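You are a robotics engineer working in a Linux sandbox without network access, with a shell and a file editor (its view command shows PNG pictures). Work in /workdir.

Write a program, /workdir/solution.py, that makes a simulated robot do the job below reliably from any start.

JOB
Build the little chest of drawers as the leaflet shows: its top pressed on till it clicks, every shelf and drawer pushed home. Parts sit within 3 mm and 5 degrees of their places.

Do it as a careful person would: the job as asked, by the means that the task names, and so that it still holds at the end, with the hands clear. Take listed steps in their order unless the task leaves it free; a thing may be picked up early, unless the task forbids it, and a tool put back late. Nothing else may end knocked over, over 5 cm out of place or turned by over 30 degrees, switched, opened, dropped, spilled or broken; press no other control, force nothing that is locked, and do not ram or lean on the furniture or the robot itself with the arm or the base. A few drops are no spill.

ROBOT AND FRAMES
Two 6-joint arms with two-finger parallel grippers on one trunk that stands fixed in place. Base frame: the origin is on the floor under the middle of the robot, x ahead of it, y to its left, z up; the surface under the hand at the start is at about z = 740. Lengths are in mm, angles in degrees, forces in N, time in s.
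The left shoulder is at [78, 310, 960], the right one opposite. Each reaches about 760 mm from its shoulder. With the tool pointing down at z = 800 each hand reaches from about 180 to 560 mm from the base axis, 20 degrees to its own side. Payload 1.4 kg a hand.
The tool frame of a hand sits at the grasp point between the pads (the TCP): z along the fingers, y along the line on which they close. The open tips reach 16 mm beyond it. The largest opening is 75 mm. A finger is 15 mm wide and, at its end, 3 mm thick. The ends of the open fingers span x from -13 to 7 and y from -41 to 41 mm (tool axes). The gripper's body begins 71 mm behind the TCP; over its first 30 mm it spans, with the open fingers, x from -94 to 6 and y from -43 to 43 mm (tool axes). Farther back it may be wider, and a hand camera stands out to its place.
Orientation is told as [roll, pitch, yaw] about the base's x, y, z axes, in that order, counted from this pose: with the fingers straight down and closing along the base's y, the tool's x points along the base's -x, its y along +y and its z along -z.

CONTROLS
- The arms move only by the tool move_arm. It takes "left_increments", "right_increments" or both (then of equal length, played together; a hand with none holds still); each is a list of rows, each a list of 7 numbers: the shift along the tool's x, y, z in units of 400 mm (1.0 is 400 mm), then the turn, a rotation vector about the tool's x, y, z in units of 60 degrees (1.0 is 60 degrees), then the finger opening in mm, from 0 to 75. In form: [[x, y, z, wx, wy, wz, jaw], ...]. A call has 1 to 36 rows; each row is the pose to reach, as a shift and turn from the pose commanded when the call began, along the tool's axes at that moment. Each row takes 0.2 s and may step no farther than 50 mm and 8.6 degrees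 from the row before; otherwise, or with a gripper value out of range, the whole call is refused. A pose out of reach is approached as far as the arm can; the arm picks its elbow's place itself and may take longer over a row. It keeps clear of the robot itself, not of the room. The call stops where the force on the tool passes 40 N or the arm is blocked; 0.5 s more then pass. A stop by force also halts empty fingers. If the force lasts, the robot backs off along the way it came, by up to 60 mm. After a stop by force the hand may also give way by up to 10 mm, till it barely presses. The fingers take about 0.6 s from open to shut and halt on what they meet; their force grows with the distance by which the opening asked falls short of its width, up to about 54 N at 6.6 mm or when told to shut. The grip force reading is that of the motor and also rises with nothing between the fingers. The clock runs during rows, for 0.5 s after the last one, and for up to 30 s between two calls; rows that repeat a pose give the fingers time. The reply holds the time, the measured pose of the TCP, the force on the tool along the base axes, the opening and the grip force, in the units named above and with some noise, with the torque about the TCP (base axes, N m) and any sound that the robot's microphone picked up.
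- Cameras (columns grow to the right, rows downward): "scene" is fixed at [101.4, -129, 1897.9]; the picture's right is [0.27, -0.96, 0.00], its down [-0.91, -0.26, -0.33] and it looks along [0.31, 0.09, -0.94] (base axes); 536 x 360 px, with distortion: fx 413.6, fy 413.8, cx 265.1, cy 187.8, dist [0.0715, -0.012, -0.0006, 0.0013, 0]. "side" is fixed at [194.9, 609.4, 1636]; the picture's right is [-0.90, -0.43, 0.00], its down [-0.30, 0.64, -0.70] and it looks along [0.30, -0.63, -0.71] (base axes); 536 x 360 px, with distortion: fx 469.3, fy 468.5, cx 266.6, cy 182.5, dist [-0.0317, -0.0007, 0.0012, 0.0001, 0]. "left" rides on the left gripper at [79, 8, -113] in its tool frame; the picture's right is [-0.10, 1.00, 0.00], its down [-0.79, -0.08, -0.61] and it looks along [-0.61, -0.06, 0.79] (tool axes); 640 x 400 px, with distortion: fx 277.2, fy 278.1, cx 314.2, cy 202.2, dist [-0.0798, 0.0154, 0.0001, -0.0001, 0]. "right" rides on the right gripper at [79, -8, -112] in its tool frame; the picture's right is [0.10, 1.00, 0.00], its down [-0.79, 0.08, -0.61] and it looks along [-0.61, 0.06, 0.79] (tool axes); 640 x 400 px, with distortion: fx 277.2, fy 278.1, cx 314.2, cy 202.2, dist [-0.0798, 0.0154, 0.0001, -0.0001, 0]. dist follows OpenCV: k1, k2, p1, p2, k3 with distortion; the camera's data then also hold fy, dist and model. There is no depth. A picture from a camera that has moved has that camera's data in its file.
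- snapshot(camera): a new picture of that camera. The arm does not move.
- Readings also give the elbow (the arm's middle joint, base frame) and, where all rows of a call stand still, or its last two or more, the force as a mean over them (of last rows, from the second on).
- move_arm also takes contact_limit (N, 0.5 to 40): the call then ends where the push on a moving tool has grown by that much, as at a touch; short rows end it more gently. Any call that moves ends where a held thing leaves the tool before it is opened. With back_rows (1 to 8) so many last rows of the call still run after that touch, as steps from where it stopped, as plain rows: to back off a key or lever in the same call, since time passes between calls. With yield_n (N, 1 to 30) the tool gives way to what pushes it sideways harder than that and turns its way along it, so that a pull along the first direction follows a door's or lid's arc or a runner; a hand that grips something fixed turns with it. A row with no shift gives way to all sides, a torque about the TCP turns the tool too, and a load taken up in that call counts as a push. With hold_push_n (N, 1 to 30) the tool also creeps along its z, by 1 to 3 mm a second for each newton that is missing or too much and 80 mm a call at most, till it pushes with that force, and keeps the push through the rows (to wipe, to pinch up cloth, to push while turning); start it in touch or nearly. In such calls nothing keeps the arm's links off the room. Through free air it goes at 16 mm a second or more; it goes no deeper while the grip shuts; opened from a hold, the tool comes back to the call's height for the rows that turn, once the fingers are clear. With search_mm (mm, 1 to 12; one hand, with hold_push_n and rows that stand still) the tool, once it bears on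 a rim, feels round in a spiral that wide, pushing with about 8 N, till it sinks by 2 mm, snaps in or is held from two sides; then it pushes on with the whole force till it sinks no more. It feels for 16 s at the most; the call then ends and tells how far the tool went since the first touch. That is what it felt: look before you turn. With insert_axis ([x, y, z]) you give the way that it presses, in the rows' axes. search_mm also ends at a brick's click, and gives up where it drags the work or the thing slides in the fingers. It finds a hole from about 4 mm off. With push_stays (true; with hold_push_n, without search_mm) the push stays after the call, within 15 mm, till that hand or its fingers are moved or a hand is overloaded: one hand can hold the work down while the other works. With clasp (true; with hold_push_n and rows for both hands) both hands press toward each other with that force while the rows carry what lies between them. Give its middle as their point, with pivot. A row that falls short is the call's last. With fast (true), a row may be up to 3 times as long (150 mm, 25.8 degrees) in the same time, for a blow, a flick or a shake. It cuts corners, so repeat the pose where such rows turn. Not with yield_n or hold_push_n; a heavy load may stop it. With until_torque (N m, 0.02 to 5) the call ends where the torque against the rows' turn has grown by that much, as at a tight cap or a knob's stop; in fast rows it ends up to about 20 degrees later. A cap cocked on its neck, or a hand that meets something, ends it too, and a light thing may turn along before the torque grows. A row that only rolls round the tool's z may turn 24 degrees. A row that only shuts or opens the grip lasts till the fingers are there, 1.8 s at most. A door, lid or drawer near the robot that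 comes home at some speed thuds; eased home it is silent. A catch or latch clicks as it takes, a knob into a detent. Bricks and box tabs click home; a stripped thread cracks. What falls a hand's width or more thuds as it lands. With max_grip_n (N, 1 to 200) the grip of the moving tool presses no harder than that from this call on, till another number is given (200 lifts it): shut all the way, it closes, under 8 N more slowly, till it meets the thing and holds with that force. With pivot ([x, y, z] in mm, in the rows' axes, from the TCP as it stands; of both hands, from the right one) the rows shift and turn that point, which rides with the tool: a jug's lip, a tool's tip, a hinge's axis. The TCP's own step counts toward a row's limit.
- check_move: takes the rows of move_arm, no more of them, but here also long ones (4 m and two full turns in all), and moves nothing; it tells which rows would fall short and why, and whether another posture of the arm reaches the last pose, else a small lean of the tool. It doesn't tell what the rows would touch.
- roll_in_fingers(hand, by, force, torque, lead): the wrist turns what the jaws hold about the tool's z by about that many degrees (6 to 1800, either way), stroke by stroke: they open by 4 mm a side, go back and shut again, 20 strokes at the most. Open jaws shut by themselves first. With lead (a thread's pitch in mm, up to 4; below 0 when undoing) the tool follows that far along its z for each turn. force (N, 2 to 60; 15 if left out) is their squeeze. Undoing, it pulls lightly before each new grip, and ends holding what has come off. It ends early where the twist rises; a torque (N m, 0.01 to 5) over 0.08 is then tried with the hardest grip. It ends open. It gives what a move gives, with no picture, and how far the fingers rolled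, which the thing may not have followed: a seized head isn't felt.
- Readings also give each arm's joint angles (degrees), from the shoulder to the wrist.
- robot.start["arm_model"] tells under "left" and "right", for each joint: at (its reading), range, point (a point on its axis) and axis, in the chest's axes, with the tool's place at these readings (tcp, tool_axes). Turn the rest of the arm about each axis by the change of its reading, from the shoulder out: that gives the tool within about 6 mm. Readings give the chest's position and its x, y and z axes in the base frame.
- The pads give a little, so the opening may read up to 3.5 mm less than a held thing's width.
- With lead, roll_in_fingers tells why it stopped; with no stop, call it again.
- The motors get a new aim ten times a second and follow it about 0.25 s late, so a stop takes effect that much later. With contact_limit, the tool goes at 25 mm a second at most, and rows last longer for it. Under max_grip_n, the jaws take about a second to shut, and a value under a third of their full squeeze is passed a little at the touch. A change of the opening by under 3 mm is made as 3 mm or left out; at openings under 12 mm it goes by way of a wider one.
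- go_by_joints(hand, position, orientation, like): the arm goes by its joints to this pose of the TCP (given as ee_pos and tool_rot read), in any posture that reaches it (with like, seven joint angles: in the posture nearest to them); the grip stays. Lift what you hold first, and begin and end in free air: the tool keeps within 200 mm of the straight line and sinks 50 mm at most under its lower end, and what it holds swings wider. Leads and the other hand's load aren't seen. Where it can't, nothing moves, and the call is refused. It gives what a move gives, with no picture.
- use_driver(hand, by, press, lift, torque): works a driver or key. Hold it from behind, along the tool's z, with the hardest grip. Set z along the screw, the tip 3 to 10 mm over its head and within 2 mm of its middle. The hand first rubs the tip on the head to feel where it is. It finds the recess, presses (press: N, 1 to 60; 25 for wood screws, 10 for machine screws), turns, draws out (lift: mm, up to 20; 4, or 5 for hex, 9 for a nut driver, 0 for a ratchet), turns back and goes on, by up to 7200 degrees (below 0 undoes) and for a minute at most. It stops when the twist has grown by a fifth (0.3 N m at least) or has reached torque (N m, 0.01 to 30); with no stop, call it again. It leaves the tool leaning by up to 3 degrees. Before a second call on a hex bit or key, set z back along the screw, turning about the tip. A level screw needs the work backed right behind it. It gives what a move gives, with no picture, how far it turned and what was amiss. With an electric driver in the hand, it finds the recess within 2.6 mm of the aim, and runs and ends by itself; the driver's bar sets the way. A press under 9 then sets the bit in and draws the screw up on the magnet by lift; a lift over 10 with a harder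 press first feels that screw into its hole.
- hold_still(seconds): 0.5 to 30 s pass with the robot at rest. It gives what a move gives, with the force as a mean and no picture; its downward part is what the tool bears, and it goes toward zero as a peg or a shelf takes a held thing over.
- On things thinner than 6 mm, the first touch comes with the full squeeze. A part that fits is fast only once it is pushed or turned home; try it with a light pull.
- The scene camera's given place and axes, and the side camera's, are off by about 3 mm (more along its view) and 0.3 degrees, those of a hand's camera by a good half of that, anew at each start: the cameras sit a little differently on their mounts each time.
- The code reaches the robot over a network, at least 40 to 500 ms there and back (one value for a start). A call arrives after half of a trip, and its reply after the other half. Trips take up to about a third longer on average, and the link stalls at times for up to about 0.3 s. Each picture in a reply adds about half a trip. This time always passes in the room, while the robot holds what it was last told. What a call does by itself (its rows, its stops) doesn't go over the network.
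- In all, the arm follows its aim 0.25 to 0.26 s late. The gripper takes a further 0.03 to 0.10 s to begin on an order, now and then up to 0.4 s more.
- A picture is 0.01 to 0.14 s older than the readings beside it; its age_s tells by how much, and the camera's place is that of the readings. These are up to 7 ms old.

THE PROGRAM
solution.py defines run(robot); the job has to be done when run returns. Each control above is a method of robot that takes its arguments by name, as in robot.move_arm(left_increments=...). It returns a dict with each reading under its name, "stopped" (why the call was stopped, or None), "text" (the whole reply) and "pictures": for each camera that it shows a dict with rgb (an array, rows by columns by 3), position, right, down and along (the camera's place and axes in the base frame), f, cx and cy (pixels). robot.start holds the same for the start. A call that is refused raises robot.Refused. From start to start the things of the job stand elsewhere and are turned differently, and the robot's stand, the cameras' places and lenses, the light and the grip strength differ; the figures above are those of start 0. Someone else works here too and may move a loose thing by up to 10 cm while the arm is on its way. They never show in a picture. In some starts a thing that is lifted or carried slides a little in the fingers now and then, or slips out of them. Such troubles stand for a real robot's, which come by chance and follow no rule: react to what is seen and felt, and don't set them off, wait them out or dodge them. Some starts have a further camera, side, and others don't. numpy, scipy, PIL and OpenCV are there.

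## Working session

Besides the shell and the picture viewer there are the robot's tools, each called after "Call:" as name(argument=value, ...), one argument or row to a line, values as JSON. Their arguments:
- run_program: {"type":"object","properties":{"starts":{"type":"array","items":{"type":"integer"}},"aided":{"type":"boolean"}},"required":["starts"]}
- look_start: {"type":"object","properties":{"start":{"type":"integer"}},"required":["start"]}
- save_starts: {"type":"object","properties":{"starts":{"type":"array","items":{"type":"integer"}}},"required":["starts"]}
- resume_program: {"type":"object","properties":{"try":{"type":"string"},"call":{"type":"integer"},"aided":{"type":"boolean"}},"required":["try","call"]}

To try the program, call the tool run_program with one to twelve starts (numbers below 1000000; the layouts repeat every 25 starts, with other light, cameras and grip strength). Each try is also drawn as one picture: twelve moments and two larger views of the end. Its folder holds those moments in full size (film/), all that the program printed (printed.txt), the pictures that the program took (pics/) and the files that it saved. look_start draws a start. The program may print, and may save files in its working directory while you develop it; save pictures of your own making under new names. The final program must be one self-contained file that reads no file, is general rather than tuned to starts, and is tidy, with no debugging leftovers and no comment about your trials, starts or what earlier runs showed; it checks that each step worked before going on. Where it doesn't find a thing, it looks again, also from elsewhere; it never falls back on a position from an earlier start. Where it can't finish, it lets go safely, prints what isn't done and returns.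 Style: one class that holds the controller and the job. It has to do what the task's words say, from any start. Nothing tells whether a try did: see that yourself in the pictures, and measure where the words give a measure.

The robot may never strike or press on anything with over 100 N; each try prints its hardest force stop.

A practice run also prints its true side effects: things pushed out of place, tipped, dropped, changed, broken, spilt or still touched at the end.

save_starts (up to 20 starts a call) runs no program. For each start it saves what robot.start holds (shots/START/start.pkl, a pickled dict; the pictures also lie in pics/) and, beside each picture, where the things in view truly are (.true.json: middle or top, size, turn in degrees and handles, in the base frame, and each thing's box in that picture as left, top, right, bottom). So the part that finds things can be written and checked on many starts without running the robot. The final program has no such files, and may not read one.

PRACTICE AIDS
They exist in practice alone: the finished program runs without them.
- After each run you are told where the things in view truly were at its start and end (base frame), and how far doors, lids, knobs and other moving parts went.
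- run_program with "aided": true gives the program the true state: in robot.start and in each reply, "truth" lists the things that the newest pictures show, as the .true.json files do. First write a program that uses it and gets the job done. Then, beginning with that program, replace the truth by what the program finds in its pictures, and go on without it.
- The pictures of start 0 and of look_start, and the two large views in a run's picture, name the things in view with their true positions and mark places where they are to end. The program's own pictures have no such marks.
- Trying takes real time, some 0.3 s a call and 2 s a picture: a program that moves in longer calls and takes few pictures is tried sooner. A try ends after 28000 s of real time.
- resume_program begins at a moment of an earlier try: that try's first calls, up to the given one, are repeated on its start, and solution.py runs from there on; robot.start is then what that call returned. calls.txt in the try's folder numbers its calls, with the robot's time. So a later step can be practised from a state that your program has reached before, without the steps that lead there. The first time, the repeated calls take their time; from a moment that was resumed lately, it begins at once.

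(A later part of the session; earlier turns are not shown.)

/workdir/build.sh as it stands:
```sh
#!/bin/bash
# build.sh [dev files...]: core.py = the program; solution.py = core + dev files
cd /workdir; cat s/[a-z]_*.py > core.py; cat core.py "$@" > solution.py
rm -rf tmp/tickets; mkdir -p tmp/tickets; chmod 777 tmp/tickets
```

Call:
run_program(
  starts=[2336,2337,2338,2339,2340,2341,2342,2343,2344,2345,2346,2347],
  aided=true,
)

```text
start 2336: the program ran to its end; ended at 472 s after 195 calls; force stops 0; side effects: none; picture: runs/063_start2336/film.png
truly, at the start (base frame, mm): chest side middle [556.0, 278.0, 833.0], turned -90.0 degrees; chest divider middle [550.0, 234.0, 833.0], turned -90.0 degrees; chest side middle [556.0, 190.0, 833.0], turned -90.0 degrees; chest back panel middle [550.0, 317.0, 820.0], turned 0.0 degrees; chest shelf middle [375.0, 300.0, 761.0], turned -90.0 degrees; chest shelf middle [375.0, 214.0, 761.0], turned -90.0 degrees; chest shelf middle [375.0, 128.0, 761.0], turned -90.0 degrees; chest shelf middle [375.0, 42.0, 761.0], turned -90.0 degrees; blue screw drawer middle [364.0, -351.0, 768.0], turned 71.0 degrees; blue screw drawer middle [542.0, -260.0, 768.0], turned -90.0 degrees; yellow screw drawer middle [371.0, -157.0, 768.0], turned 37.0 degrees; yellow screw drawer middle [515.0, -454.0, 768.0], turned -153.0 degrees; red screw drawer middle [543.0, -345.0, 768.0], turned -90.0 degrees; red screw drawer middle [352.0, -512.0, 768.0], turned 93.0 degrees; chest top middle [545.0, 77.0, 771.0], turned 0.0 degrees; hinge box middle [360.0, -735.0, 748.0], turned -6.0 degrees
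truly, at the end (base frame, mm): chest side middle [578.0, -16.0, 835.0], turned -134.0 degrees; chest divider middle [528.0, -59.0, 835.0], turned -134.0 degrees; chest side middle [486.0, -111.0, 835.0], turned -134.0 degrees; chest back panel middle [550.0, 317.0, 820.0], turned 0.0 degrees; chest shelf middle [375.0, 300.0, 761.0], turned -90.0 degrees; chest shelf middle [375.0, 214.0, 761.0], turned -90.0 degrees; chest shelf middle [375.0, 128.0, 761.0], turned -90.0 degrees; chest shelf middle [375.0, 42.0, 761.0], turned -90.0 degrees; blue screw drawer middle [364.0, -351.0, 768.0], turned 71.0 degrees; blue screw drawer middle [543.0, -260.0, 768.0], turned -90.0 degrees; yellow screw drawer middle [371.0, -157.0, 768.0], turned 37.0 degrees; yellow screw drawer middle [515.0, -454.0, 768.0], turned -153.0 degrees; red screw drawer middle [543.0, -345.0, 768.0], turned -90.0 degrees; red screw drawer middle [353.0, -512.0, 768.0], turned 93.0 degrees; chest top middle [375.0, 172.0, 786.0], turned 1.0 degrees; hinge box middle [360.0, -735.0, 748.0], turned -6.0 degrees
['left']
[156] TROUBLE stand the left side the left side slipped

start 2337: the program ran to its end; ended at 760 s after 194 calls; force stops 0; side effects: none; picture: runs/063_start2337/film.png
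truly, at the start (base frame, mm): chest side middle [556.0, 178.0, 833.0], turned -90.0 degrees; chest divider middle [550.0, 134.0, 833.0], turned -90.0 degrees; chest side middle [556.0, 90.0, 833.0], turned -90.0 degrees; chest back panel middle [550.0, 217.0, 820.0], turned 0.0 degrees; chest shelf middle [375.0, 200.0, 761.0], turned -90.0 degrees; chest shelf middle [375.0, 114.0, 761.0], turned -90.0 degrees; chest shelf middle [375.0, 28.0, 761.0], turned -90.0 degrees; chest shelf middle [375.0, -58.0, 761.0], turned -90.0 degrees; blue screw drawer middle [344.0, -581.0, 768.0], turned 76.0 degrees; blue screw drawer middle [542.0, -360.0, 768.0], turned -90.0 degrees; yellow screw drawer middle [339.0, -188.0, 768.0], turned 42.0 degrees; yellow screw drawer middle [551.0, -605.0, 768.0], turned -106.0 degrees; red screw drawer middle [543.0, -445.0, 768.0], turned -90.0 degrees; red screw drawer middle [320.0, -386.0, 768.0], turned 31.0 degrees; chest top middle [556.0, -30.0, 771.0], turned -170.0 degrees; hinge box middle [360.0, -835.0, 748.0], turned -6.0 degrees
truly, at the end (base frame, mm): chest side middle [556.0, 178.0, 833.0], turned -90.0 degrees; chest divider middle [550.0, 134.0, 833.0], turned -90.0 degrees; chest side middle [467.0, -179.0, 779.0], turned 0.0 degrees; chest back panel middle [550.0, 217.0, 820.0], turned 0.0 degrees; chest shelf middle [375.0, 200.0, 761.0], turned -90.0 degrees; chest shelf middle [375.0, 114.0, 761.0], turned -90.0 degrees; chest shelf middle [375.0, 28.0, 761.0], turned -90.0 degrees; chest shelf middle [375.0, -58.0, 761.0], turned -90.0 degrees; blue screw drawer middle [344.0, -581.0, 768.0], turned 76.0 degrees; blue screw drawer middle [543.0, -360.0, 768.0], turned -90.0 degrees; yellow screw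 drawer middle [326.0, -179.0, 768.0], turned 48.0 degrees; yellow screw drawer middle [551.0, -605.0, 768.0], turned -106.0 degrees; red screw drawer middle [543.0, -445.0, 768.0], turned -90.0 degrees; red screw drawer middle [320.0, -386.0, 768.0], turned 31.0 degrees; chest top middle [376.0, 73.0, 786.0], turned -180.0 degrees
['right', 'divid']
Not done: stand the right side, and all that follows.
[74] TROUBLE stand the right side the left arm was stopped
[76] TROUBLE stand the right side the right side slipped
[192] TROUBLE stand the right side the fingers missed the right side

start 2338: the program ran to its end; ended at 722 s after 256 calls; force stops 0; side effects: none; picture: runs/063_start2338/film.png
truly, at the start (base frame, mm): chest side middle [556.0, 178.0, 833.0], turned -90.0 degrees; chest divider middle [550.0, 134.0, 833.0], turned -90.0 degrees; chest side middle [556.0, 90.0, 833.0], turned -90.0 degrees; chest back panel middle [550.0, 217.0, 820.0], turned 0.0 degrees; chest shelf middle [375.0, 200.0, 761.0], turned -90.0 degrees; chest shelf middle [375.0, 114.0, 761.0], turned -90.0 degrees; chest shelf middle [375.0, 28.0, 761.0], turned -90.0 degrees; chest shelf middle [375.0, -58.0, 761.0], turned -90.0 degrees; blue screw drawer middle [323.0, -558.0, 768.0], turned -141.0 degrees; blue screw drawer middle [542.0, -360.0, 768.0], turned -90.0 degrees; yellow screw drawer middle [353.0, -193.0, 768.0], turned 49.0 degrees; yellow screw drawer middle [554.0, -606.0, 768.0], turned -21.0 degrees; red screw drawer middle [543.0, -445.0, 768.0], turned -90.0 degrees; red screw drawer middle [383.0, -445.0, 768.0], turned -90.0 degrees; chest top middle [545.0, -23.0, 771.0], turned 0.0 degrees; chest parts board middle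 [465.0, -200.0, 755.0], turned -90.0 degrees
truly, at the end (base frame, mm): chest side middle [578.0, -107.0, 835.0], turned -134.0 degrees; chest divider middle [529.0, -151.0, 835.0], turned -134.0 degrees; chest side middle [487.0, -202.0, 835.0], turned -134.0 degrees; chest back panel middle [550.0, 217.0, 820.0], turned 0.0 degrees; chest shelf middle [375.0, 200.0, 761.0], turned -90.0 degrees; chest shelf middle [375.0, 114.0, 761.0], turned -90.0 degrees; chest shelf middle [375.0, 28.0, 761.0], turned -90.0 degrees; chest shelf middle [375.0, -58.0, 761.0], turned -90.0 degrees; blue screw drawer middle [323.0, -558.0, 768.0], turned -141.0 degrees; blue screw drawer middle [543.0, -360.0, 768.0], turned -90.0 degrees; yellow screw drawer middle [353.0, -193.0, 768.0], turned 49.0 degrees; yellow screw drawer middle [554.0, -606.0, 768.0], turned -21.0 degrees; red screw drawer middle [543.0, -445.0, 768.0], turned -90.0 degrees; red screw drawer middle [383.0, -445.0, 768.0], turned -90.0 degrees; chest top middle [374.0, 72.0, 786.0], turned -1.0 degrees
['divid', 'left']
[116] TROUBLE stand the divider the divider slipped
[209] TROUBLE stand the left side the left side slipped

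start 2339: the program ran to its end; ended at 566 s after 218 calls; force stops 0; side effects: none; picture: runs/063_start2339/film.png
truly, at the start (base frame, mm): chest side middle [556.0, 178.0, 833.0], turned -90.0 degrees; chest divider middle [550.0, 134.0, 833.0], turned -90.0 degrees; chest side middle [556.0, 90.0, 833.0], turned -90.0 degrees; chest back panel middle [550.0, 217.0, 820.0], turned 0.0 degrees; chest shelf middle [375.0, 200.0, 761.0], turned -90.0 degrees; chest shelf middle [375.0, 114.0, 761.0], turned -90.0 degrees; chest shelf middle [375.0, 28.0, 761.0], turned -90.0 degrees; chest shelf middle [375.0, -58.0, 761.0], turned -90.0 degrees; blue screw drawer middle [389.0, -576.0, 768.0], turned -69.0 degrees; blue screw drawer middle [355.0, -179.0, 768.0], turned -6.0 degrees; yellow screw drawer middle [364.0, -337.0, 768.0], turned 170.0 degrees; yellow screw drawer middle [542.0, -560.0, 768.0], turned -36.0 degrees; red screw drawer middle [556.0, -363.0, 768.0], turned 61.0 degrees; red screw drawer middle [383.0, -445.0, 768.0], turned -90.0 degrees; chest top middle [545.0, -23.0, 771.0], turned 0.0 degrees; chest parts board middle [465.0, -200.0, 755.0], turned -90.0 degrees
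truly, at the end (base frame, mm): chest side middle [574.0, -91.0, 835.0], turned -129.0 degrees; chest divider middle [528.0, -139.0, 835.0], turned -129.0 degrees; chest side middle [491.0, -193.0, 835.0], turned -129.0 degrees; chest back panel middle [550.0, 217.0, 820.0], turned 0.0 degrees; chest shelf middle [375.0, 200.0, 761.0], turned -90.0 degrees; chest shelf middle [375.0, 114.0, 761.0], turned -90.0 degrees; chest shelf middle [375.0, 28.0, 761.0], turned -90.0 degrees; chest shelf middle [375.0, -58.0, 761.0], turned -90.0 degrees; blue screw drawer middle [389.0, -576.0, 768.0], turned -69.0 degrees; blue screw drawer middle [355.0, -179.0, 768.0], turned -6.0 degrees; yellow screw drawer middle [364.0, -337.0, 768.0], turned 170.0 degrees; yellow screw drawer middle [542.0, -560.0, 768.0], turned -36.0 degrees; red screw drawer middle [556.0, -363.0, 768.0], turned 61.0 degrees; red screw drawer middle [382.0, -445.0, 768.0], turned -90.0 degrees; chest top middle [375.0, 71.0, 786.0], turned 0.0 degrees
['divid']
[109] TROUBLE stand the divider the divider slipped
[137] TROUBLE stand the divider the divider has slid in the fingers

start 2340: the program ran to its end; ended at 1083 s after 379 calls; force stops 0; side effects: none; picture: runs/063_start2340/film.png
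truly, at the start (base frame, mm): chest side middle [556.0, 178.0, 833.0], turned -90.0 degrees; chest divider middle [550.0, 134.0, 833.0], turned -90.0 degrees; chest side middle [556.0, 90.0, 833.0], turned -90.0 degrees; chest back panel middle [550.0, 217.0, 820.0], turned 0.0 degrees; chest shelf middle [375.0, 200.0, 761.0], turned -90.0 degrees; chest shelf middle [375.0, 114.0, 761.0], turned -90.0 degrees; chest shelf middle [375.0, 28.0, 761.0], turned -90.0 degrees; chest shelf middle [375.0, -58.0, 761.0], turned -90.0 degrees; blue screw drawer middle [380.0, -626.0, 768.0], turned -91.0 degrees; blue screw drawer middle [542.0, -360.0, 768.0], turned -90.0 degrees; yellow screw drawer middle [346.0, -199.0, 768.0], turned -42.0 degrees; yellow screw drawer middle [618.0, -600.0, 768.0], turned 26.0 degrees; red screw drawer middle [543.0, -445.0, 768.0], turned -90.0 degrees; red screw drawer middle [337.0, -388.0, 768.0], turned 64.0 degrees; chest top middle [545.0, -23.0, 771.0], turned 0.0 degrees; chest parts board middle [465.0, -200.0, 755.0], turned -90.0 degrees
truly, at the end (base frame, mm): chest side middle [592.0, -121.0, 835.0], turned -138.0 degrees; chest divider middle [539.0, -161.0, 835.0], turned -138.0 degrees; chest side middle [494.0, -209.0, 835.0], turned -138.0 degrees; chest back panel middle [550.0, 217.0, 820.0], turned 0.0 degrees; chest shelf middle [375.0, 200.0, 761.0], turned -90.0 degrees; chest shelf middle [375.0, 114.0, 761.0], turned -90.0 degrees; chest shelf middle [375.0, 28.0, 761.0], turned -90.0 degrees; chest shelf middle [375.0, -58.0, 761.0], turned -90.0 degrees; blue screw drawer middle [380.0, -626.0, 768.0], turned -91.0 degrees; blue screw drawer middle [543.0, -360.0, 768.0], turned -90.0 degrees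; yellow screw drawer middle [346.0, -199.0, 768.0], turned -42.0 degrees; yellow screw drawer middle [618.0, -600.0, 768.0], turned 26.0 degrees; red screw drawer middle [543.0, -445.0, 768.0], turned -90.0 degrees; red screw drawer middle [337.0, -388.0, 768.0], turned 64.0 degrees; chest top middle [375.0, 71.0, 786.0], turned 0.0 degrees
['right', 'left']
[76] TROUBLE stand the right side the right side slipped
[131] TROUBLE stand the right side the right side does not sit in its place
[159] TROUBLE stand the right side the right side does not sit in its place
[242] TROUBLE stand the left side the left side slipped
[312] TROUBLE stand the left side the left arm was stopped

start 2341: the program ran to its end; ended at 679 s after 249 calls; force stops 0; side effects: none; picture: runs/063_start2341/film.png
truly, at the start (base frame, mm): chest side middle [556.0, 228.0, 833.0], turned -90.0 degrees; chest divider middle [550.0, 184.0, 833.0], turned -90.0 degrees; chest side middle [556.0, 140.0, 833.0], turned -90.0 degrees; chest back panel middle [550.0, 267.0, 820.0], turned 0.0 degrees; chest shelf middle [375.0, 250.0, 761.0], turned -90.0 degrees; chest shelf middle [375.0, 164.0, 761.0], turned -90.0 degrees; chest shelf middle [375.0, 78.0, 761.0], turned -90.0 degrees; chest shelf middle [375.0, -8.0, 761.0], turned -90.0 degrees; blue screw drawer middle [332.0, -493.0, 768.0], turned -69.0 degrees; blue screw drawer middle [542.0, -310.0, 768.0], turned -90.0 degrees; yellow screw drawer middle [336.0, -170.0, 768.0], turned -114.0 degrees; yellow screw drawer middle [564.0, -546.0, 768.0], turned 167.0 degrees; red screw drawer middle [543.0, -395.0, 768.0], turned -90.0 degrees; red screw drawer middle [395.0, -323.0, 768.0], turned 57.0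 degrees; chest top middle [545.0, 27.0, 771.0], turned 0.0 degrees; chest parts board middle [465.0, -150.0, 755.0], turned -90.0 degrees
truly, at the end (base frame, mm): chest side middle [581.0, -94.0, 835.0], turned -140.0 degrees; chest divider middle [527.0, -132.0, 835.0], turned -140.0 degrees; chest side middle [480.0, -180.0, 835.0], turned -140.0 degrees; chest back panel middle [550.0, 267.0, 820.0], turned 0.0 degrees; chest shelf middle [375.0, 250.0, 761.0], turned -90.0 degrees; chest shelf middle [375.0, 164.0, 761.0], turned -90.0 degrees; chest shelf middle [375.0, 78.0, 761.0], turned -90.0 degrees; chest shelf middle [375.0, -8.0, 761.0], turned -90.0 degrees; blue screw drawer middle [332.0, -493.0, 768.0], turned -69.0 degrees; blue screw drawer middle [543.0, -310.0, 768.0], turned -90.0 degrees; yellow screw drawer middle [336.0, -170.0, 768.0], turned -114.0 degrees; yellow screw drawer middle [564.0, -546.0, 768.0], turned 167.0 degrees; red screw drawer middle [543.0, -395.0, 768.0], turned -90.0 degrees; red screw drawer middle [395.0, -323.0, 768.0], turned 57.0 degrees; chest top middle [374.0, 122.0, 786.0], turned 0.0 degrees
['divid', 'left']
[54] TROUBLE set the plinth the plinth is not where it was
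[111] TROUBLE stand the divider the divider slipped
[177] TROUBLE stand the left side the left side slipped

start 2342: the program ran to its end; ended at 601 s after 212 calls; force stops 0; side effects: none; picture: runs/063_start2342/film.png
truly, at the start (base frame, mm): chest side middle [556.0, 178.0, 833.0], turned -90.0 degrees; chest divider middle [550.0, 134.0, 833.0], turned -90.0 degrees; chest side middle [556.0, 90.0, 833.0], turned -90.0 degrees; chest back panel middle [550.0, 217.0, 820.0], turned 0.0 degrees; chest shelf middle [375.0, 200.0, 761.0], turned -90.0 degrees; chest shelf middle [375.0, 114.0, 761.0], turned -90.0 degrees; chest shelf middle [375.0, 28.0, 761.0], turned -90.0 degrees; chest shelf middle [375.0, -58.0, 761.0], turned -90.0 degrees; blue screw drawer middle [570.0, -529.0, 768.0], turned -94.0 degrees; blue screw drawer middle [520.0, -403.0, 768.0], turned -31.0 degrees; yellow screw drawer middle [373.0, -190.0, 768.0], turned 39.0 degrees; yellow screw drawer middle [389.0, -619.0, 768.0], turned 76.0 degrees; red screw drawer middle [374.0, -364.0, 768.0], turned 93.0 degrees; red screw drawer middle [383.0, -445.0, 768.0], turned -90.0 degrees; chest top middle [545.0, -23.0, 771.0], turned 0.0 degrees; chest parts board middle [465.0, -200.0, 755.0], turned -90.0 degrees
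truly, at the end (base frame, mm): chest side middle [584.0, -108.0, 835.0], turned -135.0 degrees; chest divider middle [533.0, -150.0, 835.0], turned -135.0 degrees; chest side middle [491.0, -202.0, 835.0], turned -135.0 degrees; chest back panel middle [550.0, 217.0, 820.0], turned 0.0 degrees; chest shelf middle [375.0, 200.0, 761.0], turned -90.0 degrees; chest shelf middle [375.0, 114.0, 761.0], turned -90.0 degrees; chest shelf middle [375.0, 28.0, 761.0], turned -90.0 degrees; chest shelf middle [375.0, -58.0, 761.0], turned -90.0 degrees; blue screw drawer middle [570.0, -529.0, 768.0], turned -93.0 degrees; blue screw drawer middle [520.0, -403.0, 768.0], turned -31.0 degrees; yellow screw drawer middle [373.0, -190.0, 768.0], turned 40.0 degrees; yellow screw drawer middle [389.0, -619.0, 768.0], turned 77.0 degrees; red screw drawer middle [374.0, -364.0, 768.0], turned 93.0 degrees; red screw drawer middle [382.0, -445.0, 768.0], turned -90.0 degrees; chest top middle [377.0, 72.0, 786.0], turned 0.0 degrees
['left']
[129] TROUBLE stand the left side the left side slipped
[157] TROUBLE stand the left side the left side has slid in the fingers

start 2343: the program ran to its end; ended at 821 s after 261 calls; force stops 0; side effects: none; picture: runs/063_start2343/film.png
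truly, at the start (base frame, mm): chest side middle [506.0, 328.0, 833.0], turned -90.0 degrees; chest divider middle [500.0, 284.0, 833.0], turned -90.0 degrees; chest side middle [506.0, 240.0, 833.0], turned -90.0 degrees; chest back panel middle [500.0, 367.0, 820.0], turned 0.0 degrees; chest shelf middle [325.0, 350.0, 761.0], turned -90.0 degrees; chest shelf middle [325.0, 264.0, 761.0], turned -90.0 degrees; chest shelf middle [325.0, 178.0, 761.0], turned -90.0 degrees; chest shelf middle [325.0, 92.0, 761.0], turned -90.0 degrees; blue screw drawer middle [341.0, -430.0, 768.0], turned 9.0 degrees; blue screw drawer middle [493.0, -210.0, 768.0], turned -90.0 degrees; yellow screw drawer middle [278.0, -188.0, 768.0], turned 146.0 degrees; yellow screw drawer middle [538.0, -417.0, 768.0], turned 17.0 degrees; red screw drawer middle [493.0, -295.0, 768.0], turned -90.0 degrees; red screw drawer middle [238.0, -366.0, 766.0], turned -4.0 degrees; chest top middle [495.0, 127.0, 771.0], turned 0.0 degrees; hinge box middle [310.0, -685.0, 748.0], turned -6.0 degrees
truly, at the end (base frame, mm): chest side middle [535.0, -17.0, 835.0], turned -130.0 degrees; chest divider middle [488.0, -65.0, 835.0], turned -130.0 degrees; chest side middle [451.0, -120.0, 835.0], turned -130.0 degrees; chest back panel middle [500.0, 367.0, 820.0], turned 0.0 degrees; chest shelf middle [325.0, 350.0, 761.0], turned -90.0 degrees; chest shelf middle [325.0, 264.0, 761.0], turned -90.0 degrees; chest shelf middle [325.0, 178.0, 761.0], turned -90.0 degrees; chest shelf middle [325.0, 92.0, 761.0], turned -90.0 degrees; blue screw drawer middle [341.0, -430.0, 768.0], turned 9.0 degrees; blue screw drawer middle [493.0, -210.0, 768.0], turned -90.0 degrees; yellow screw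 drawer middle [278.0, -188.0, 768.0], turned 146.0 degrees; yellow screw drawer middle [538.0, -417.0, 768.0], turned 17.0 degrees; red screw drawer middle [493.0, -295.0, 768.0], turned -90.0 degrees; red screw drawer middle [237.0, -366.0, 766.0], turned -4.0 degrees; chest top middle [323.0, 136.0, 786.0], turned 0.0 degrees; hinge box middle [310.0, -685.0, 748.0], turned -6.0 degrees
['right', 'divid']
[75] TROUBLE stand the right side the right side slipped
[131] TROUBLE stand the divider the divider slipped
[162] TROUBLE stand the divider the divider has slid in the fingers
[175] TROUBLE stand the divider the fingers missed the divider
[179] TROUBLE stand the divider the divider has slid in the fingers

start 2344: the program ran to its end; ended at 586 s after 205 calls; force stops 0; side effects: none; picture: runs/063_start2344/film.png
truly, at the start (base frame, mm): chest side middle [506.0, 278.0, 833.0], turned -90.0 degrees; chest divider middle [500.0, 234.0, 833.0], turned -90.0 degrees; chest side middle [506.0, 190.0, 833.0], turned -90.0 degrees; chest back panel middle [500.0, 317.0, 820.0], turned 0.0 degrees; chest shelf middle [325.0, 300.0, 761.0], turned -90.0 degrees; chest shelf middle [325.0, 214.0, 761.0], turned -90.0 degrees; chest shelf middle [325.0, 128.0, 761.0], turned -90.0 degrees; chest shelf middle [325.0, 42.0, 761.0], turned -90.0 degrees; blue screw drawer middle [288.0, -147.0, 768.0], turned -172.0 degrees; blue screw drawer middle [480.0, -249.0, 768.0], turned -78.0 degrees; yellow screw drawer middle [332.0, -260.0, 768.0], turned -90.0 degrees; yellow screw drawer middle [496.0, -455.0, 768.0], turned -157.0 degrees; red screw drawer middle [349.0, -506.0, 768.0], turned -9.0 degrees; red screw drawer middle [354.0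, -363.0, 768.0], turned -68.0 degrees; chest top middle [495.0, 77.0, 771.0], turned 0.0 degrees; chest parts board middle [415.0, -100.0, 755.0], turned -90.0 degrees
truly, at the end (base frame, mm): chest side middle [539.0, -48.0, 835.0], turned -134.0 degrees; chest divider middle [489.0, -91.0, 835.0], turned -134.0 degrees; chest side middle [447.0, -142.0, 835.0], turned -134.0 degrees; chest back panel middle [500.0, 317.0, 820.0], turned 0.0 degrees; chest shelf middle [325.0, 300.0, 761.0], turned -90.0 degrees; chest shelf middle [325.0, 214.0, 761.0], turned -90.0 degrees; chest shelf middle [325.0, 128.0, 761.0], turned -90.0 degrees; chest shelf middle [325.0, 42.0, 761.0], turned -90.0 degrees; blue screw drawer middle [288.0, -147.0, 768.0], turned -172.0 degrees; blue screw drawer middle [480.0, -249.0, 768.0], turned -78.0 degrees; yellow screw drawer middle [333.0, -260.0, 768.0], turned -90.0 degrees; yellow screw drawer middle [496.0, -455.0, 768.0], turned -157.0 degrees; red screw drawer middle [349.0, -506.0, 768.0], turned -9.0 degrees; red screw drawer middle [354.0, -363.0, 768.0], turned -68.0 degrees; chest top middle [325.0, 172.0, 786.0], turned 0.0 degrees; hinge box middle [310.0, -735.0, 748.0], turned -6.0 degrees
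['right']
[75] TROUBLE stand the right side the right side slipped

start 2345: the program ran to its end; ended at 733 s after 247 calls; force stops 0; side effects: none; picture: runs/063_start2345/film.png
truly, at the start (base frame, mm): chest side middle [556.0, 178.0, 833.0], turned -90.0 degrees; chest divider middle [550.0, 134.0, 833.0], turned -90.0 degrees; chest side middle [556.0, 90.0, 833.0], turned -90.0 degrees; chest back panel middle [550.0, 217.0, 820.0], turned 0.0 degrees; chest shelf middle [375.0, 200.0, 761.0], turned -90.0 degrees; chest shelf middle [375.0, 114.0, 761.0], turned -90.0 degrees; chest shelf middle [375.0, 28.0, 761.0], turned -90.0 degrees; chest shelf middle [375.0, -58.0, 761.0], turned -90.0 degrees; blue screw drawer middle [384.0, -563.0, 768.0], turned -23.0 degrees; blue screw drawer middle [350.0, -291.0, 768.0], turned -159.0 degrees; yellow screw drawer middle [349.0, -150.0, 768.0], turned 103.0 degrees; yellow screw drawer middle [560.0, -579.0, 768.0], turned 73.0 degrees; red screw drawer middle [581.0, -410.0, 768.0], turned -107.0 degrees; red screw drawer middle [383.0, -445.0, 768.0], turned -90.0 degrees; chest top middle [545.0, -23.0, 771.0], turned 0.0 degrees; hinge box middle [360.0, -835.0, 748.0], turned -6.0 degrees
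truly, at the end (base frame, mm): chest side middle [583.0, -119.0, 835.0], turned -140.0 degrees; chest divider middle [528.0, -157.0, 835.0], turned -140.0 degrees; chest side middle [481.0, -204.0, 835.0], turned -140.0 degrees; chest back panel middle [550.0, 220.0, 820.0], turned 0.0 degrees; chest shelf middle [375.0, 200.0, 761.0], turned -90.0 degrees; chest shelf middle [375.0, 115.0, 761.0], turned -90.0 degrees; chest shelf middle [376.0, 29.0, 761.0], turned -90.0 degrees; chest shelf middle [366.0, -36.0, 761.0], turned -95.0 degrees; blue screw drawer middle [384.0, -563.0, 768.0], turned -23.0 degrees; blue screw drawer middle [350.0, -291.0, 768.0], turned -159.0 degrees; yellow screw drawer middle [300.0, -153.0, 768.0], turned 132.0 degrees; yellow screw drawer middle [560.0, -579.0, 768.0], turned 73.0 degrees; red screw drawer middle [581.0, -410.0, 768.0], turned -107.0 degrees; red screw drawer middle [383.0, -445.0, 768.0], turned -90.0 degrees; chest top middle [377.0, 72.0, 786.0], turned 1.0 degrees
['right']
[74] TROUBLE stand the right side not dropped
[79] TROUBLE stand the right side something holds the left arm up
[90] TROUBLE stand the right side the fingers missed the right side
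[96] TROUBLE stand the right side something holds the left arm up
[108] TROUBLE stand the right side the fingers missed the right side
[114] TROUBLE stand the right side the right side slipped

start 2346: the program ran to its end; ended at 610 s after 206 calls; force stops 0; side effects: none; picture: runs/063_start2346/film.png
truly, at the start (base frame, mm): chest side middle [506.0, 278.0, 833.0], turned -90.0 degrees; chest divider middle [500.0, 234.0, 833.0], turned -90.0 degrees; chest side middle [506.0, 190.0, 833.0], turned -90.0 degrees; chest back panel middle [500.0, 317.0, 820.0], turned 0.0 degrees; chest shelf middle [325.0, 300.0, 761.0], turned -90.0 degrees; chest shelf middle [325.0, 214.0, 761.0], turned -90.0 degrees; chest shelf middle [325.0, 128.0, 761.0], turned -90.0 degrees; chest shelf middle [325.0, 42.0, 761.0], turned -90.0 degrees; blue screw drawer middle [267.0, -489.0, 768.0], turned 158.0 degrees; blue screw drawer middle [492.0, -260.0, 768.0], turned -90.0 degrees; yellow screw drawer middle [300.0, -264.0, 768.0], turned -176.0 degrees; yellow screw drawer middle [511.0, -458.0, 768.0], turned -95.0 degrees; red screw drawer middle [493.0, -345.0, 768.0], turned -90.0 degrees; red screw drawer middle [376.0, -441.0, 768.0], turned 3.0 degrees; chest top middle [495.0, 77.0, 771.0], turned 0.0 degrees; chest parts board middle [415.0, -100.0, 755.0], turned -90.0 degrees
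truly, at the end (base frame, mm): chest side middle [531.0, -49.0, 835.0], turned -134.0 degrees; chest divider middle [481.0, -92.0, 835.0], turned -134.0 degrees; chest side middle [439.0, -144.0, 835.0], turned -134.0 degrees; chest back panel middle [500.0, 317.0, 820.0], turned 0.0 degrees; chest shelf middle [325.0, 300.0, 761.0], turned -90.0 degrees; chest shelf middle [325.0, 214.0, 761.0], turned -90.0 degrees; chest shelf middle [325.0, 128.0, 761.0], turned -90.0 degrees; chest shelf middle [325.0, 42.0, 761.0], turned -90.0 degrees; blue screw drawer middle [267.0, -489.0, 768.0], turned 158.0 degrees; blue screw drawer middle [493.0, -260.0, 768.0], turned -90.0 degrees; yellow screw drawer middle [300.0, -264.0, 768.0], turned -176.0 degrees; yellow screw drawer middle [511.0, -458.0, 768.0], turned -95.0 degrees; red screw drawer middle [493.0, -345.0, 768.0], turned -90.0 degrees; red screw drawer middle [376.0, -441.0, 768.0], turned 3.0 degrees; chest top middle [324.0, 129.0, 786.0], turned 0.0 degrees; hinge box middle [310.0, -735.0, 748.0], turned -6.0 degrees
['right', 'left']
[75] TROUBLE stand the right side the right side slipped
[160] TROUBLE stand the left side the left side slipped

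start 2347: the program ran to its end; ended at 719 s after 259 calls; force stops 0; side effects: none; picture: runs/063_start2347/film.png
truly, at the start (base frame, mm): chest side middle [556.0, 178.0, 833.0], turned -90.0 degrees; chest divider middle [550.0, 134.0, 833.0], turned -90.0 degrees; chest side middle [556.0, 90.0, 833.0], turned -90.0 degrees; chest back panel middle [550.0, 217.0, 820.0], turned 0.0 degrees; chest shelf middle [375.0, 200.0, 761.0], turned -90.0 degrees; chest shelf middle [375.0, 114.0, 761.0], turned -90.0 degrees; chest shelf middle [375.0, 28.0, 761.0], turned -90.0 degrees; chest shelf middle [375.0, -58.0, 761.0], turned -90.0 degrees; blue screw drawer middle [331.0, -560.0, 768.0], turned 126.0 degrees; blue screw drawer middle [348.0, -137.0, 768.0], turned 93.0 degrees; yellow screw drawer middle [324.0, -271.0, 768.0], turned 22.0 degrees; yellow screw drawer middle [535.0, -620.0, 768.0], turned 156.0 degrees; red screw drawer middle [565.0, -479.0, 768.0], turned 109.0 degrees; red screw drawer middle [383.0, -445.0, 768.0], turned -90.0 degrees; chest top middle [545.0, -23.0, 771.0], turned 0.0 degrees; chest parts board middle [465.0, -200.0, 755.0], turned -90.0 degrees
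truly, at the end (base frame, mm): chest side middle [577.0, -106.0, 835.0], turned -135.0 degrees; chest divider middle [527.0, -149.0, 835.0], turned -135.0 degrees; chest side middle [485.0, -200.0, 835.0], turned -135.0 degrees; chest back panel middle [550.0, 217.0, 820.0], turned 0.0 degrees; chest shelf middle [375.0, 200.0, 761.0], turned -90.0 degrees; chest shelf middle [375.0, 114.0, 761.0], turned -90.0 degrees; chest shelf middle [375.0, 28.0, 761.0], turned -90.0 degrees; chest shelf middle [375.0, -58.0, 761.0], turned -90.0 degrees; blue screw drawer middle [331.0, -560.0, 768.0], turned 126.0 degrees; blue screw drawer middle [349.0, -137.0, 768.0], turned 93.0 degrees; yellow screw drawer middle [324.0, -271.0, 768.0], turned 22.0 degrees; yellow screw drawer middle [535.0, -620.0, 768.0], turned 156.0 degrees; red screw drawer middle [565.0, -479.0, 768.0], turned 109.0 degrees; red screw drawer middle [383.0, -445.0, 768.0], turned -90.0 degrees; chest top middle [375.0, 72.0, 786.0], turned 0.0 degrees
['divid']
[42] TROUBLE lay the top aside the top slipped
[138] TROUBLE stand the divider the divider slipped
```

```bash
cd /workdir && ./build.sh && cmp solution.py cand_063.py; grep -n "HUNT\|DROP\|TROUBLE\|grip\|jaw" runs/063_start2337/log.txt | cut -c1-170 | sed -n '7,80p'; grep "look" runs/063_start2337/log.txt | tail -30 | cut -c1-60,150-220 | head -0
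```

```text
73:[62] jaw r 58 58.30 0.00
77:[64] grip l right w 12 1 [-46.0, 0.0, 70.0] [0.8, 0.0, -0.6] at [550.6, 94.5, 771.4] 0.10 up [-0.0, -0.0, 1.0]
84:[71] jaw l 0 11.60 57.10
86:[73] DROP right [521.1, -99.4, 877.0] [-0.1, 0.0, 1.0]
88:[74] TROUBLE stand the right side the left arm was stopped
90:[76] TROUBLE stand the right side the right side slipped
93:[80] jaw l 75 74.50 0.10
109:[93] HUNT right 5 [549.4, 143.0, 976.8] -145.34 up [2.2, -1.0, 9.7] score 191 16s
110:[93] HUNT right 5 [527.0, 131.7, 993.8] -147.76 up [-6.1, -0.7, 7.9] score 229 14s
111:[93] HUNT right 5 [531.3, 129.4, 992.1] -149.15 up [-5.7, -1.4, 8.1] score 286 14s
112:[93] HUNT right 5 [535.9, 149.1, 978.5] -146.82 up [-3.7, -1.8, 9.1] score 178 14s
113:[93] HUNT right 5 [506.7, 182.7, 988.8] -115.34 up [-2.9, -0.0, 9.6] score 147 14s
114:[93] HUNT right 5 [524.7, 158.5, 985.3] -134.27 up [-3.9, -1.1, 9.1] score 193 14s
115:[93] HUNT right 5 [531.9, 129.0, 992.1] -150.74 up [-5.7, -1.4, 8.1] score 293 13s
134:[107] HUNT right 3 [562.1, 129.9, 1001.7] 34.17 up [5.1, 0.8, 8.5] score 11 9s
135:[107] HUNT right 3 [559.1, 132.3, 1000.7] 36.18 up [4.7, 0.7, 8.8] score 11 8s
136:[107] HUNT right 3 [560.7, 132.6, 1001.0] 36.81 up [4.8, 0.7, 8.7] score 12 9s
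137:[107] HUNT right 3 [551.5, 129.1, 999.2] 33.91 up [4.7, 0.9, 8.8] score 13 9s
138:[107] HUNT right 3 [561.8, 128.6, 1002.7] 33.69 up [5.4, 0.8, 8.4] score 12 9s
139:[107] HUNT right 3 [576.4, 143.6, 974.8] 30.17 up [5.4, 0.6, 8.4] score 1 8s
140:[107] HUNT right 3 [566.0, 129.4, 997.4] 33.09 up [4.9, 1.1, 8.7] score 10 8s
141:[107] HUNT right 3 [565.3, 128.1, 1001.4] 33.08 up [5.3, 1.0, 8.4] score 7 8s
169:[127] HUNT right 6 [528.3, 131.1, 982.0] -145.40 up [0.4, 0.3, -10.0] score 20 16s
170:[127] HUNT right 6 [523.2, 131.7, 985.1] -144.81 up [0.1, 0.1, -10.0] score 23 15s
171:[127] HUNT right 6 [536.5, 134.1, 977.7] -105.26 up [9.7, 1.6, -1.6] score -16 15s
172:[127] HUNT right 6 [522.3, 132.5, 984.5] -144.01 up [0.2, 0.3, -10.0] score 23 15s
173:[127] HUNT right 6 [537.4, 134.2, 986.4] 37.24 up [-2.0, -1.2, -9.7] score -13 15s
174:[127] HUNT right 6 [507.4, 125.0, 990.6] 34.08 up [4.0, 1.1, 9.1] score -2 14s
175:[127] HUNT right 6 [524.7, 130.5, 984.9] -146.04 up [0.1, 0.1, -10.0] score 23 15s
176:[127] HUNT right 6 [528.6, 140.2, 979.3] -117.78 up [9.7, 1.1, -2.1] score -16 16s
201:[145] HUNT right 5 [616.1, 228.3, 811.9] 34.62 up [-8.4, 4.3, 3.2] score -41 12s
202:[145] HUNT right 5 [611.7, 220.1, 813.3] -32.93 up [0.1, -5.1, -8.6] score -38 13s
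203:[145] HUNT right 5 [600.4, 233.1, 819.8] 157.02 up [-4.1, 4.2, -8.1] score -40 14s
204:[145] HUNT right 5 [615.2, 221.8, 816.8] 135.70 up [-0.7, 4.6, -8.8] score -40 14s
205:[145] HUNT right 5 [615.2, 226.9, 817.6] -13.51 up [-3.1, 4.3, 8.5] score -59 13s
206:[145] HUNT right 5 [602.3, 232.0, 816.5] -22.96 up [1.8, 4.2, 8.9] score -33 13s
207:[145] HUNT right 5 [612.8, 216.8, 796.9] 136.51 up [-1.3, 6.6, -7.4] score -39 13s
208:[145] HUNT right 5 [601.2, 207.2, 819.1] -16.54 up [9.7, -1.3, -2.2] score -27 14s
227:[159] HUNT right 3 [556.7, 185.7, 978.0] 16.55 up [2.2, 1.9, -9.6] score 47 8s
228:[159] HUNT right 3 [547.6, 186.0, 998.9] -145.12 up [-5.4, -0.2, 8.4] score 189 8s
229:[159] HUNT right 3 [557.4, 193.3, 986.6] -157.65 up [0.5, -1.1, -9.9] score 67 8s
230:[159] HUNT right 3 [608.5, 18.2, 819.0] 41.96 up [-9.2, 3.4, -1.9] score -36 8s
231:[159] HUNT right 3 [551.8, 184.9, 981.4] -157.92 up [0.6, 0.8, 10.0] score 87 8s
232:[159] HUNT right 3 [556.8, 167.2, 982.8] 23.78 up [1.6, -1.5, -9.8] score 9 8s
233:[159] HUNT right 3 [536.4, 176.8, 1000.9] 31.15 up [6.2, 0.9, 7.8] score 175 8s
260:[178] HUNT right 6 [504.5, 40.6, 840.9] 77.92 up [5.1, -0.6, -8.6] score -40 15s
261:[178] HUNT right 6 [546.6, 150.8, 955.6] -95.30 up [-3.2, 1.9, 9.3] score -64 15s
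262:[178] HUNT right 6 [603.9, 121.2, 984.0] -162.36 up [-4.1, -1.4, 9.0] score -60 14s
263:[178] HUNT right 6 [612.5, 120.7, 968.2] -4.32 up [9.2, -1.5, -3.7] score -68 15s
264:[178] HUNT right 6 [609.4, 120.9, 968.5] -9.02 up [9.2, -1.5, -3.6] score -69 14s
265:[178] HUNT right 6 [469.1, -175.4, 780.6] 154.55 up [0.7, -10.0, -0.1] score 192 15s
266:[178] HUNT right 6 [555.4, 144.4, 942.4] -176.87 up [9.8, 1.8, 0.1] score -22 14s
267:[178] HUNT right 6 [597.3, 119.3, 984.8] -166.74 up [-3.9, 0.6, -9.2] score -68 14s
274:[184] grip r right w 64 0.40 [-0.0, -10.0, 141.0] [0.0, 1.0, -0.0] at [504.5, -123.9, 779.5] 155.78 up [0.1, -1.0, -0.0]
280:[191] jaw r 0 0.00 41.30
281:[192] jaw r 75.00 75.10 0.10
282:[192] TROUBLE stand the right side the fingers missed the right side
```

View /workdir/runs/063_start2337/film.png

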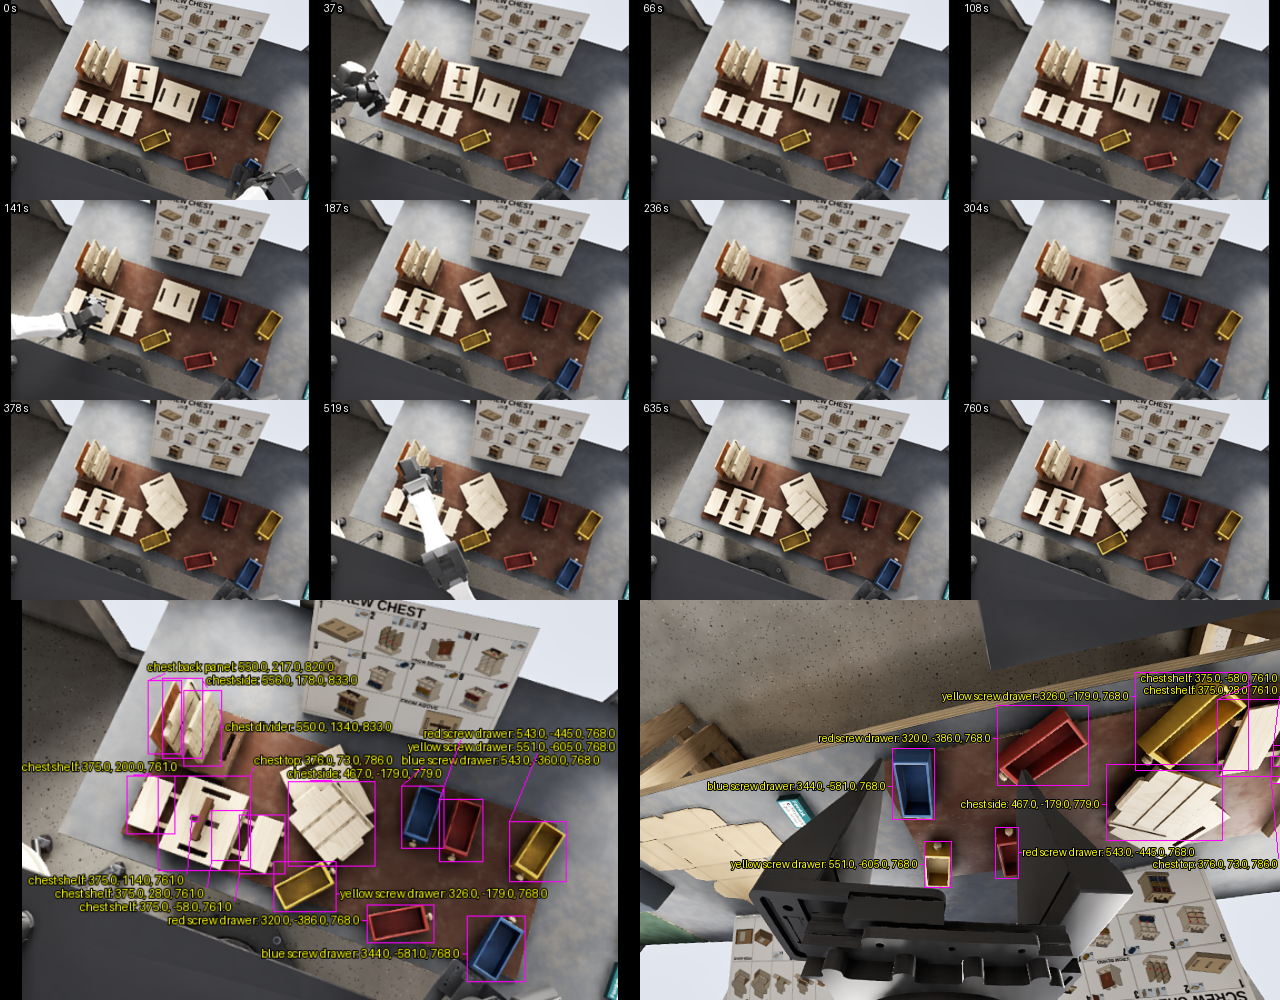

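```bash
cd /workdir && sed -n '84,108p' runs/063_start2337/log.txt | cut -c1-200; sed -n '/def send/,/def follow/p' core.py; sed -n '/def recover/,/def build/p' core.py; sed -n '74,82p' runs/063_start2337/calls.txt | cut -c1-200
```

```text
[71] jaw l 0 11.60 57.10
[72] route l 2 [448.0, -156.9, 944.1] 0.6s
[73] DROP right [521.1, -99.4, 877.0] [-0.1, 0.0, 1.0]
[74] TEXT ["left hand out of reach, approached as far as the arm can: row 1 (row 1: the arm can't take that pose from this posture; short by 0.0 mm and 3.0 degrees)"]
[74] TROUBLE stand the right side the left arm was stopped
[75] route l 2 [448.0, -156.9, 944.1] 0.5s
[76] TROUBLE stand the right side the right side slipped
[76] SETDOWN l right [85.0, 290.0, 22.0] 0.01 [-0.0, 0.0, 1.0]
[76] route l 2 [504.8, 94.7, 886.8] 0.5s
[80] jaw l 75 74.50 0.10
[82] look l  cam moved 1.1 0.18 board:32/47 plint:83/58 top:3/96 divid:81/52 left:102/60 back:49/38 lost:right 0.2s
[82] route l 3 [170.0, 460.0, 1010.0] 0.5s
[84] route l 3 [482.6, 52.4, 911.0] 0.7s
[86] look l  cam moved 0.6 0.15 board:78/69 plint:47/82 top:8/93 divid:124/49 left:59/68 back:31/35 shelf3:13/90 lost:right 0.1s
[86] search right False [557.9, 92.1, 779.2] 0.47
[86] route l 3 [520.0, 134.8, 931.5] 0.3s
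[88] look l  cam moved 0.7 0.15 board:39/76 plint:71/37 top:68/77 divid:147/53 left:111/35 back:44/17 shelf0:53/81 b0:3/70 b1:31/53 y0:26/69 y1:20/55 r0:1/82 r1:28/49 lost:right 0.3s
[88] search right False [557.9, 92.1, 779.2] 0.47
[88] route l 2 [170.0, 460.0, 1010.0] 0.3s
[89] route r 2 [518.5, 16.5, 911.0] 0.4s
[91] look r  cam moved 0.8 0.23 board:75/66 top:138/74 divid:124/61 left:32/51 back:6/90 shelf2:1/87 shelf3:52/80 lost:right 0.1s
[91] search right False [557.9, 92.1, 779.2] 0.47
[91] route r 3 [487.2, 45.2, 911.0] 0.3s
[93] look r  cam moved 0.0 0.11 board:77/70 plint:26/97 top:59/90 divid:111/63 left:38/67 back:21/46 shelf3:50/77 lost:right 0.1s
[93] search right False [557.9, 92.1, 779.2] 0.47
    def send(self, arm, commands):
        """Plays joint commands as rows of tool poses."""
        poses, last = [], arm.commanded
        for goal in forward(arm, np.array(commands))[0]:
            distance, angle = apart(last, goal)
            count = int(max(distance / 46, angle / 7.5)) + 1
            poses += [between(last, goal, k / count) for k in range(1, count + 1)]
            last = goal
        for first in range(0, len(poses), 36):
            steps = [inv(arm.commanded) @ goal for goal in poses[first:first + 36]]
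            rows = [np.r_[s[:3, 3] / 400, rotvec(s[:3, :3]) / DEG / 60, arm.jaw].tolist() for s in steps]
            try:
                reply = self.robot.move_arm(**{arm.hand + "_increments": rows})
            except self.robot.Refused as refusal:
                raise RuntimeError(f"a move of the {arm.hand} arm was refused") from refusal
            arm.commanded = poses[first:first + 36][-1]
            self.take(arm, reply)
            self.heard += "".join(line for line in reply["text"].splitlines() if line.startswith("heard"))
            short = "out of reach" in reply["text"]
            halted = reply["stopped"] or (short and apart(arm.commanded, read_pose(reply, arm.hand))[0] > 15)
            for reset in self.arms if reply["stopped"] else [arm] * short:
                reset.command, reset.commanded = reset.joints.copy(), forward(reset, reset.joints)[0]
                reset.in_step = False
            for each in self.arms:
                gone = each.gap < 1.2 or (each is arm and "left the tool" in str(reply["stopped"]))
                if each.load and (gone or abs(each.gap - each.width) > 2.5):
                    self.lose(each)
            if halted:
                raise RuntimeError(f"the {arm.hand} arm was stopped")
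            if short:
                return
        arm.command = np.array(commands[-1])

    def lose(self, arm):
        """A thing has left its grip. It may have fallen, or be caught in the fingers in some other way."""
        thing, slid = arm.load, arm.gap > 1.2 and abs(arm.gap - arm.width) < 1.5
        if slid and thing.kind not in FACE_HEIGHT:
            raise RuntimeError(f"the {thing.kind} has slid in the fingers")
        arm.width = arm.gap
        thing.known, thing.fallen = False, True
        if arm.gap < 1.2:
            arm.load = None
            self.put(thing, None, self.place(thing), 0, 0)
        raise RuntimeError(f"the {thing.kind} slipped")

    def get_in_step(self, arm):
        """Rows are relative, so after a stop the commanded pose is set anew, once the hand is in free air."""
        if arm.in_step or self.clearance(self.moving_points(arm), self.tool(arm)[None])[0] < 20:
            return
        goal = forward(arm, arm.joints)[0]
        angles = Rotation.from_matrix(goal[:3, :3] @ np.diag([-1, 1, -1])).as_euler("xyz", degrees=True)
        command = arm.joints.copy()
        try:
            reply = self.robot.go_by_joints(hand=arm.hand, position=goal[:3, 3].tolist(), orientation=angles.tolist(),
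                                            like=np.insert(command / DEG, 2, 0).tolist())
        except self.robot.Refused:
            return
        arm.command, arm.commanded, arm.in_step, arm.bias = command, goal, not reply["stopped"], np.zeros(6)
        self.take(arm, reply)

    def follow(self, arm, path, tremor=None, push=None):
    def recover(self):
        """Draws the hands back into free air after a mishap."""
        for arm in self.arms:
            try:
                if self.clearance(self.moving_points(arm), self.tool(arm)[None])[0] < 10:
                    self.move(arm, at(z=30) @ self.tool(arm) if arm.haven is None else arm.haven, step=20)
            except RuntimeError as trouble:
                print(f"While backing off, {trouble}.")
            self.get_in_step(arm)

    def take_stock(self):
        """Finds what has been lost from sight, so that it is not run into."""
        for arm in self.arms:
            if arm.load and not arm.load.known:
                self.lay_aside(arm)
        for thing in self.things:
            if thing.fallen or self.mishaps == 2:
                self.locate(thing)
        if not all(thing.known for thing in self.things):
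            self.scan()
        self.locate(self.plinth)

    def attempt(self, name, step, *arguments):
        for self.mishaps in range(8):
            try:
                if self.board.known:
                    self.take_stock()
                if "pop" in self.heard and not self.clicked():
                    self.fit_top()
                step(*arguments)
                return True
            except (RuntimeError, ValueError) as trouble:
                print(f"While trying to {name}, {trouble}.")
                self.recover()
        return False

    def let_go(self, arm, patient):
        """Takes a hand away. What it holds is put down or, failing that, lowered as far as there is room and let go."""
        if arm.load and patient:
            self.lay_aside(arm)
        elif arm.load:
            tools = np.array([at(z=-way) @ self.tool(arm) for way in range(0, 300, 5)])
            room = np.minimum(self.clearance(self.moving_points(arm), tools) - 2, self.reach_margin(arm, tools))
            self.move(arm, tools[max((np.minimum.accumulate(room) > 0).sum() - 1, 0)], step=15)
            self.release(arm, opening=75)
            self.move(arm, self.tool(arm) @ at(z=-50), step=20)
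        self.park(arm)

    def build(self):
74 212.5 s move_arm
75 213.6 s go_by_joints
76 216.1 s move_arm
77 220.4 s move_arm
78 224.4 s move_arm
79 225.7 s move_arm
80 227.6 s move_arm
81 229.5 s move_arm
82 229.9 s snapshot
```

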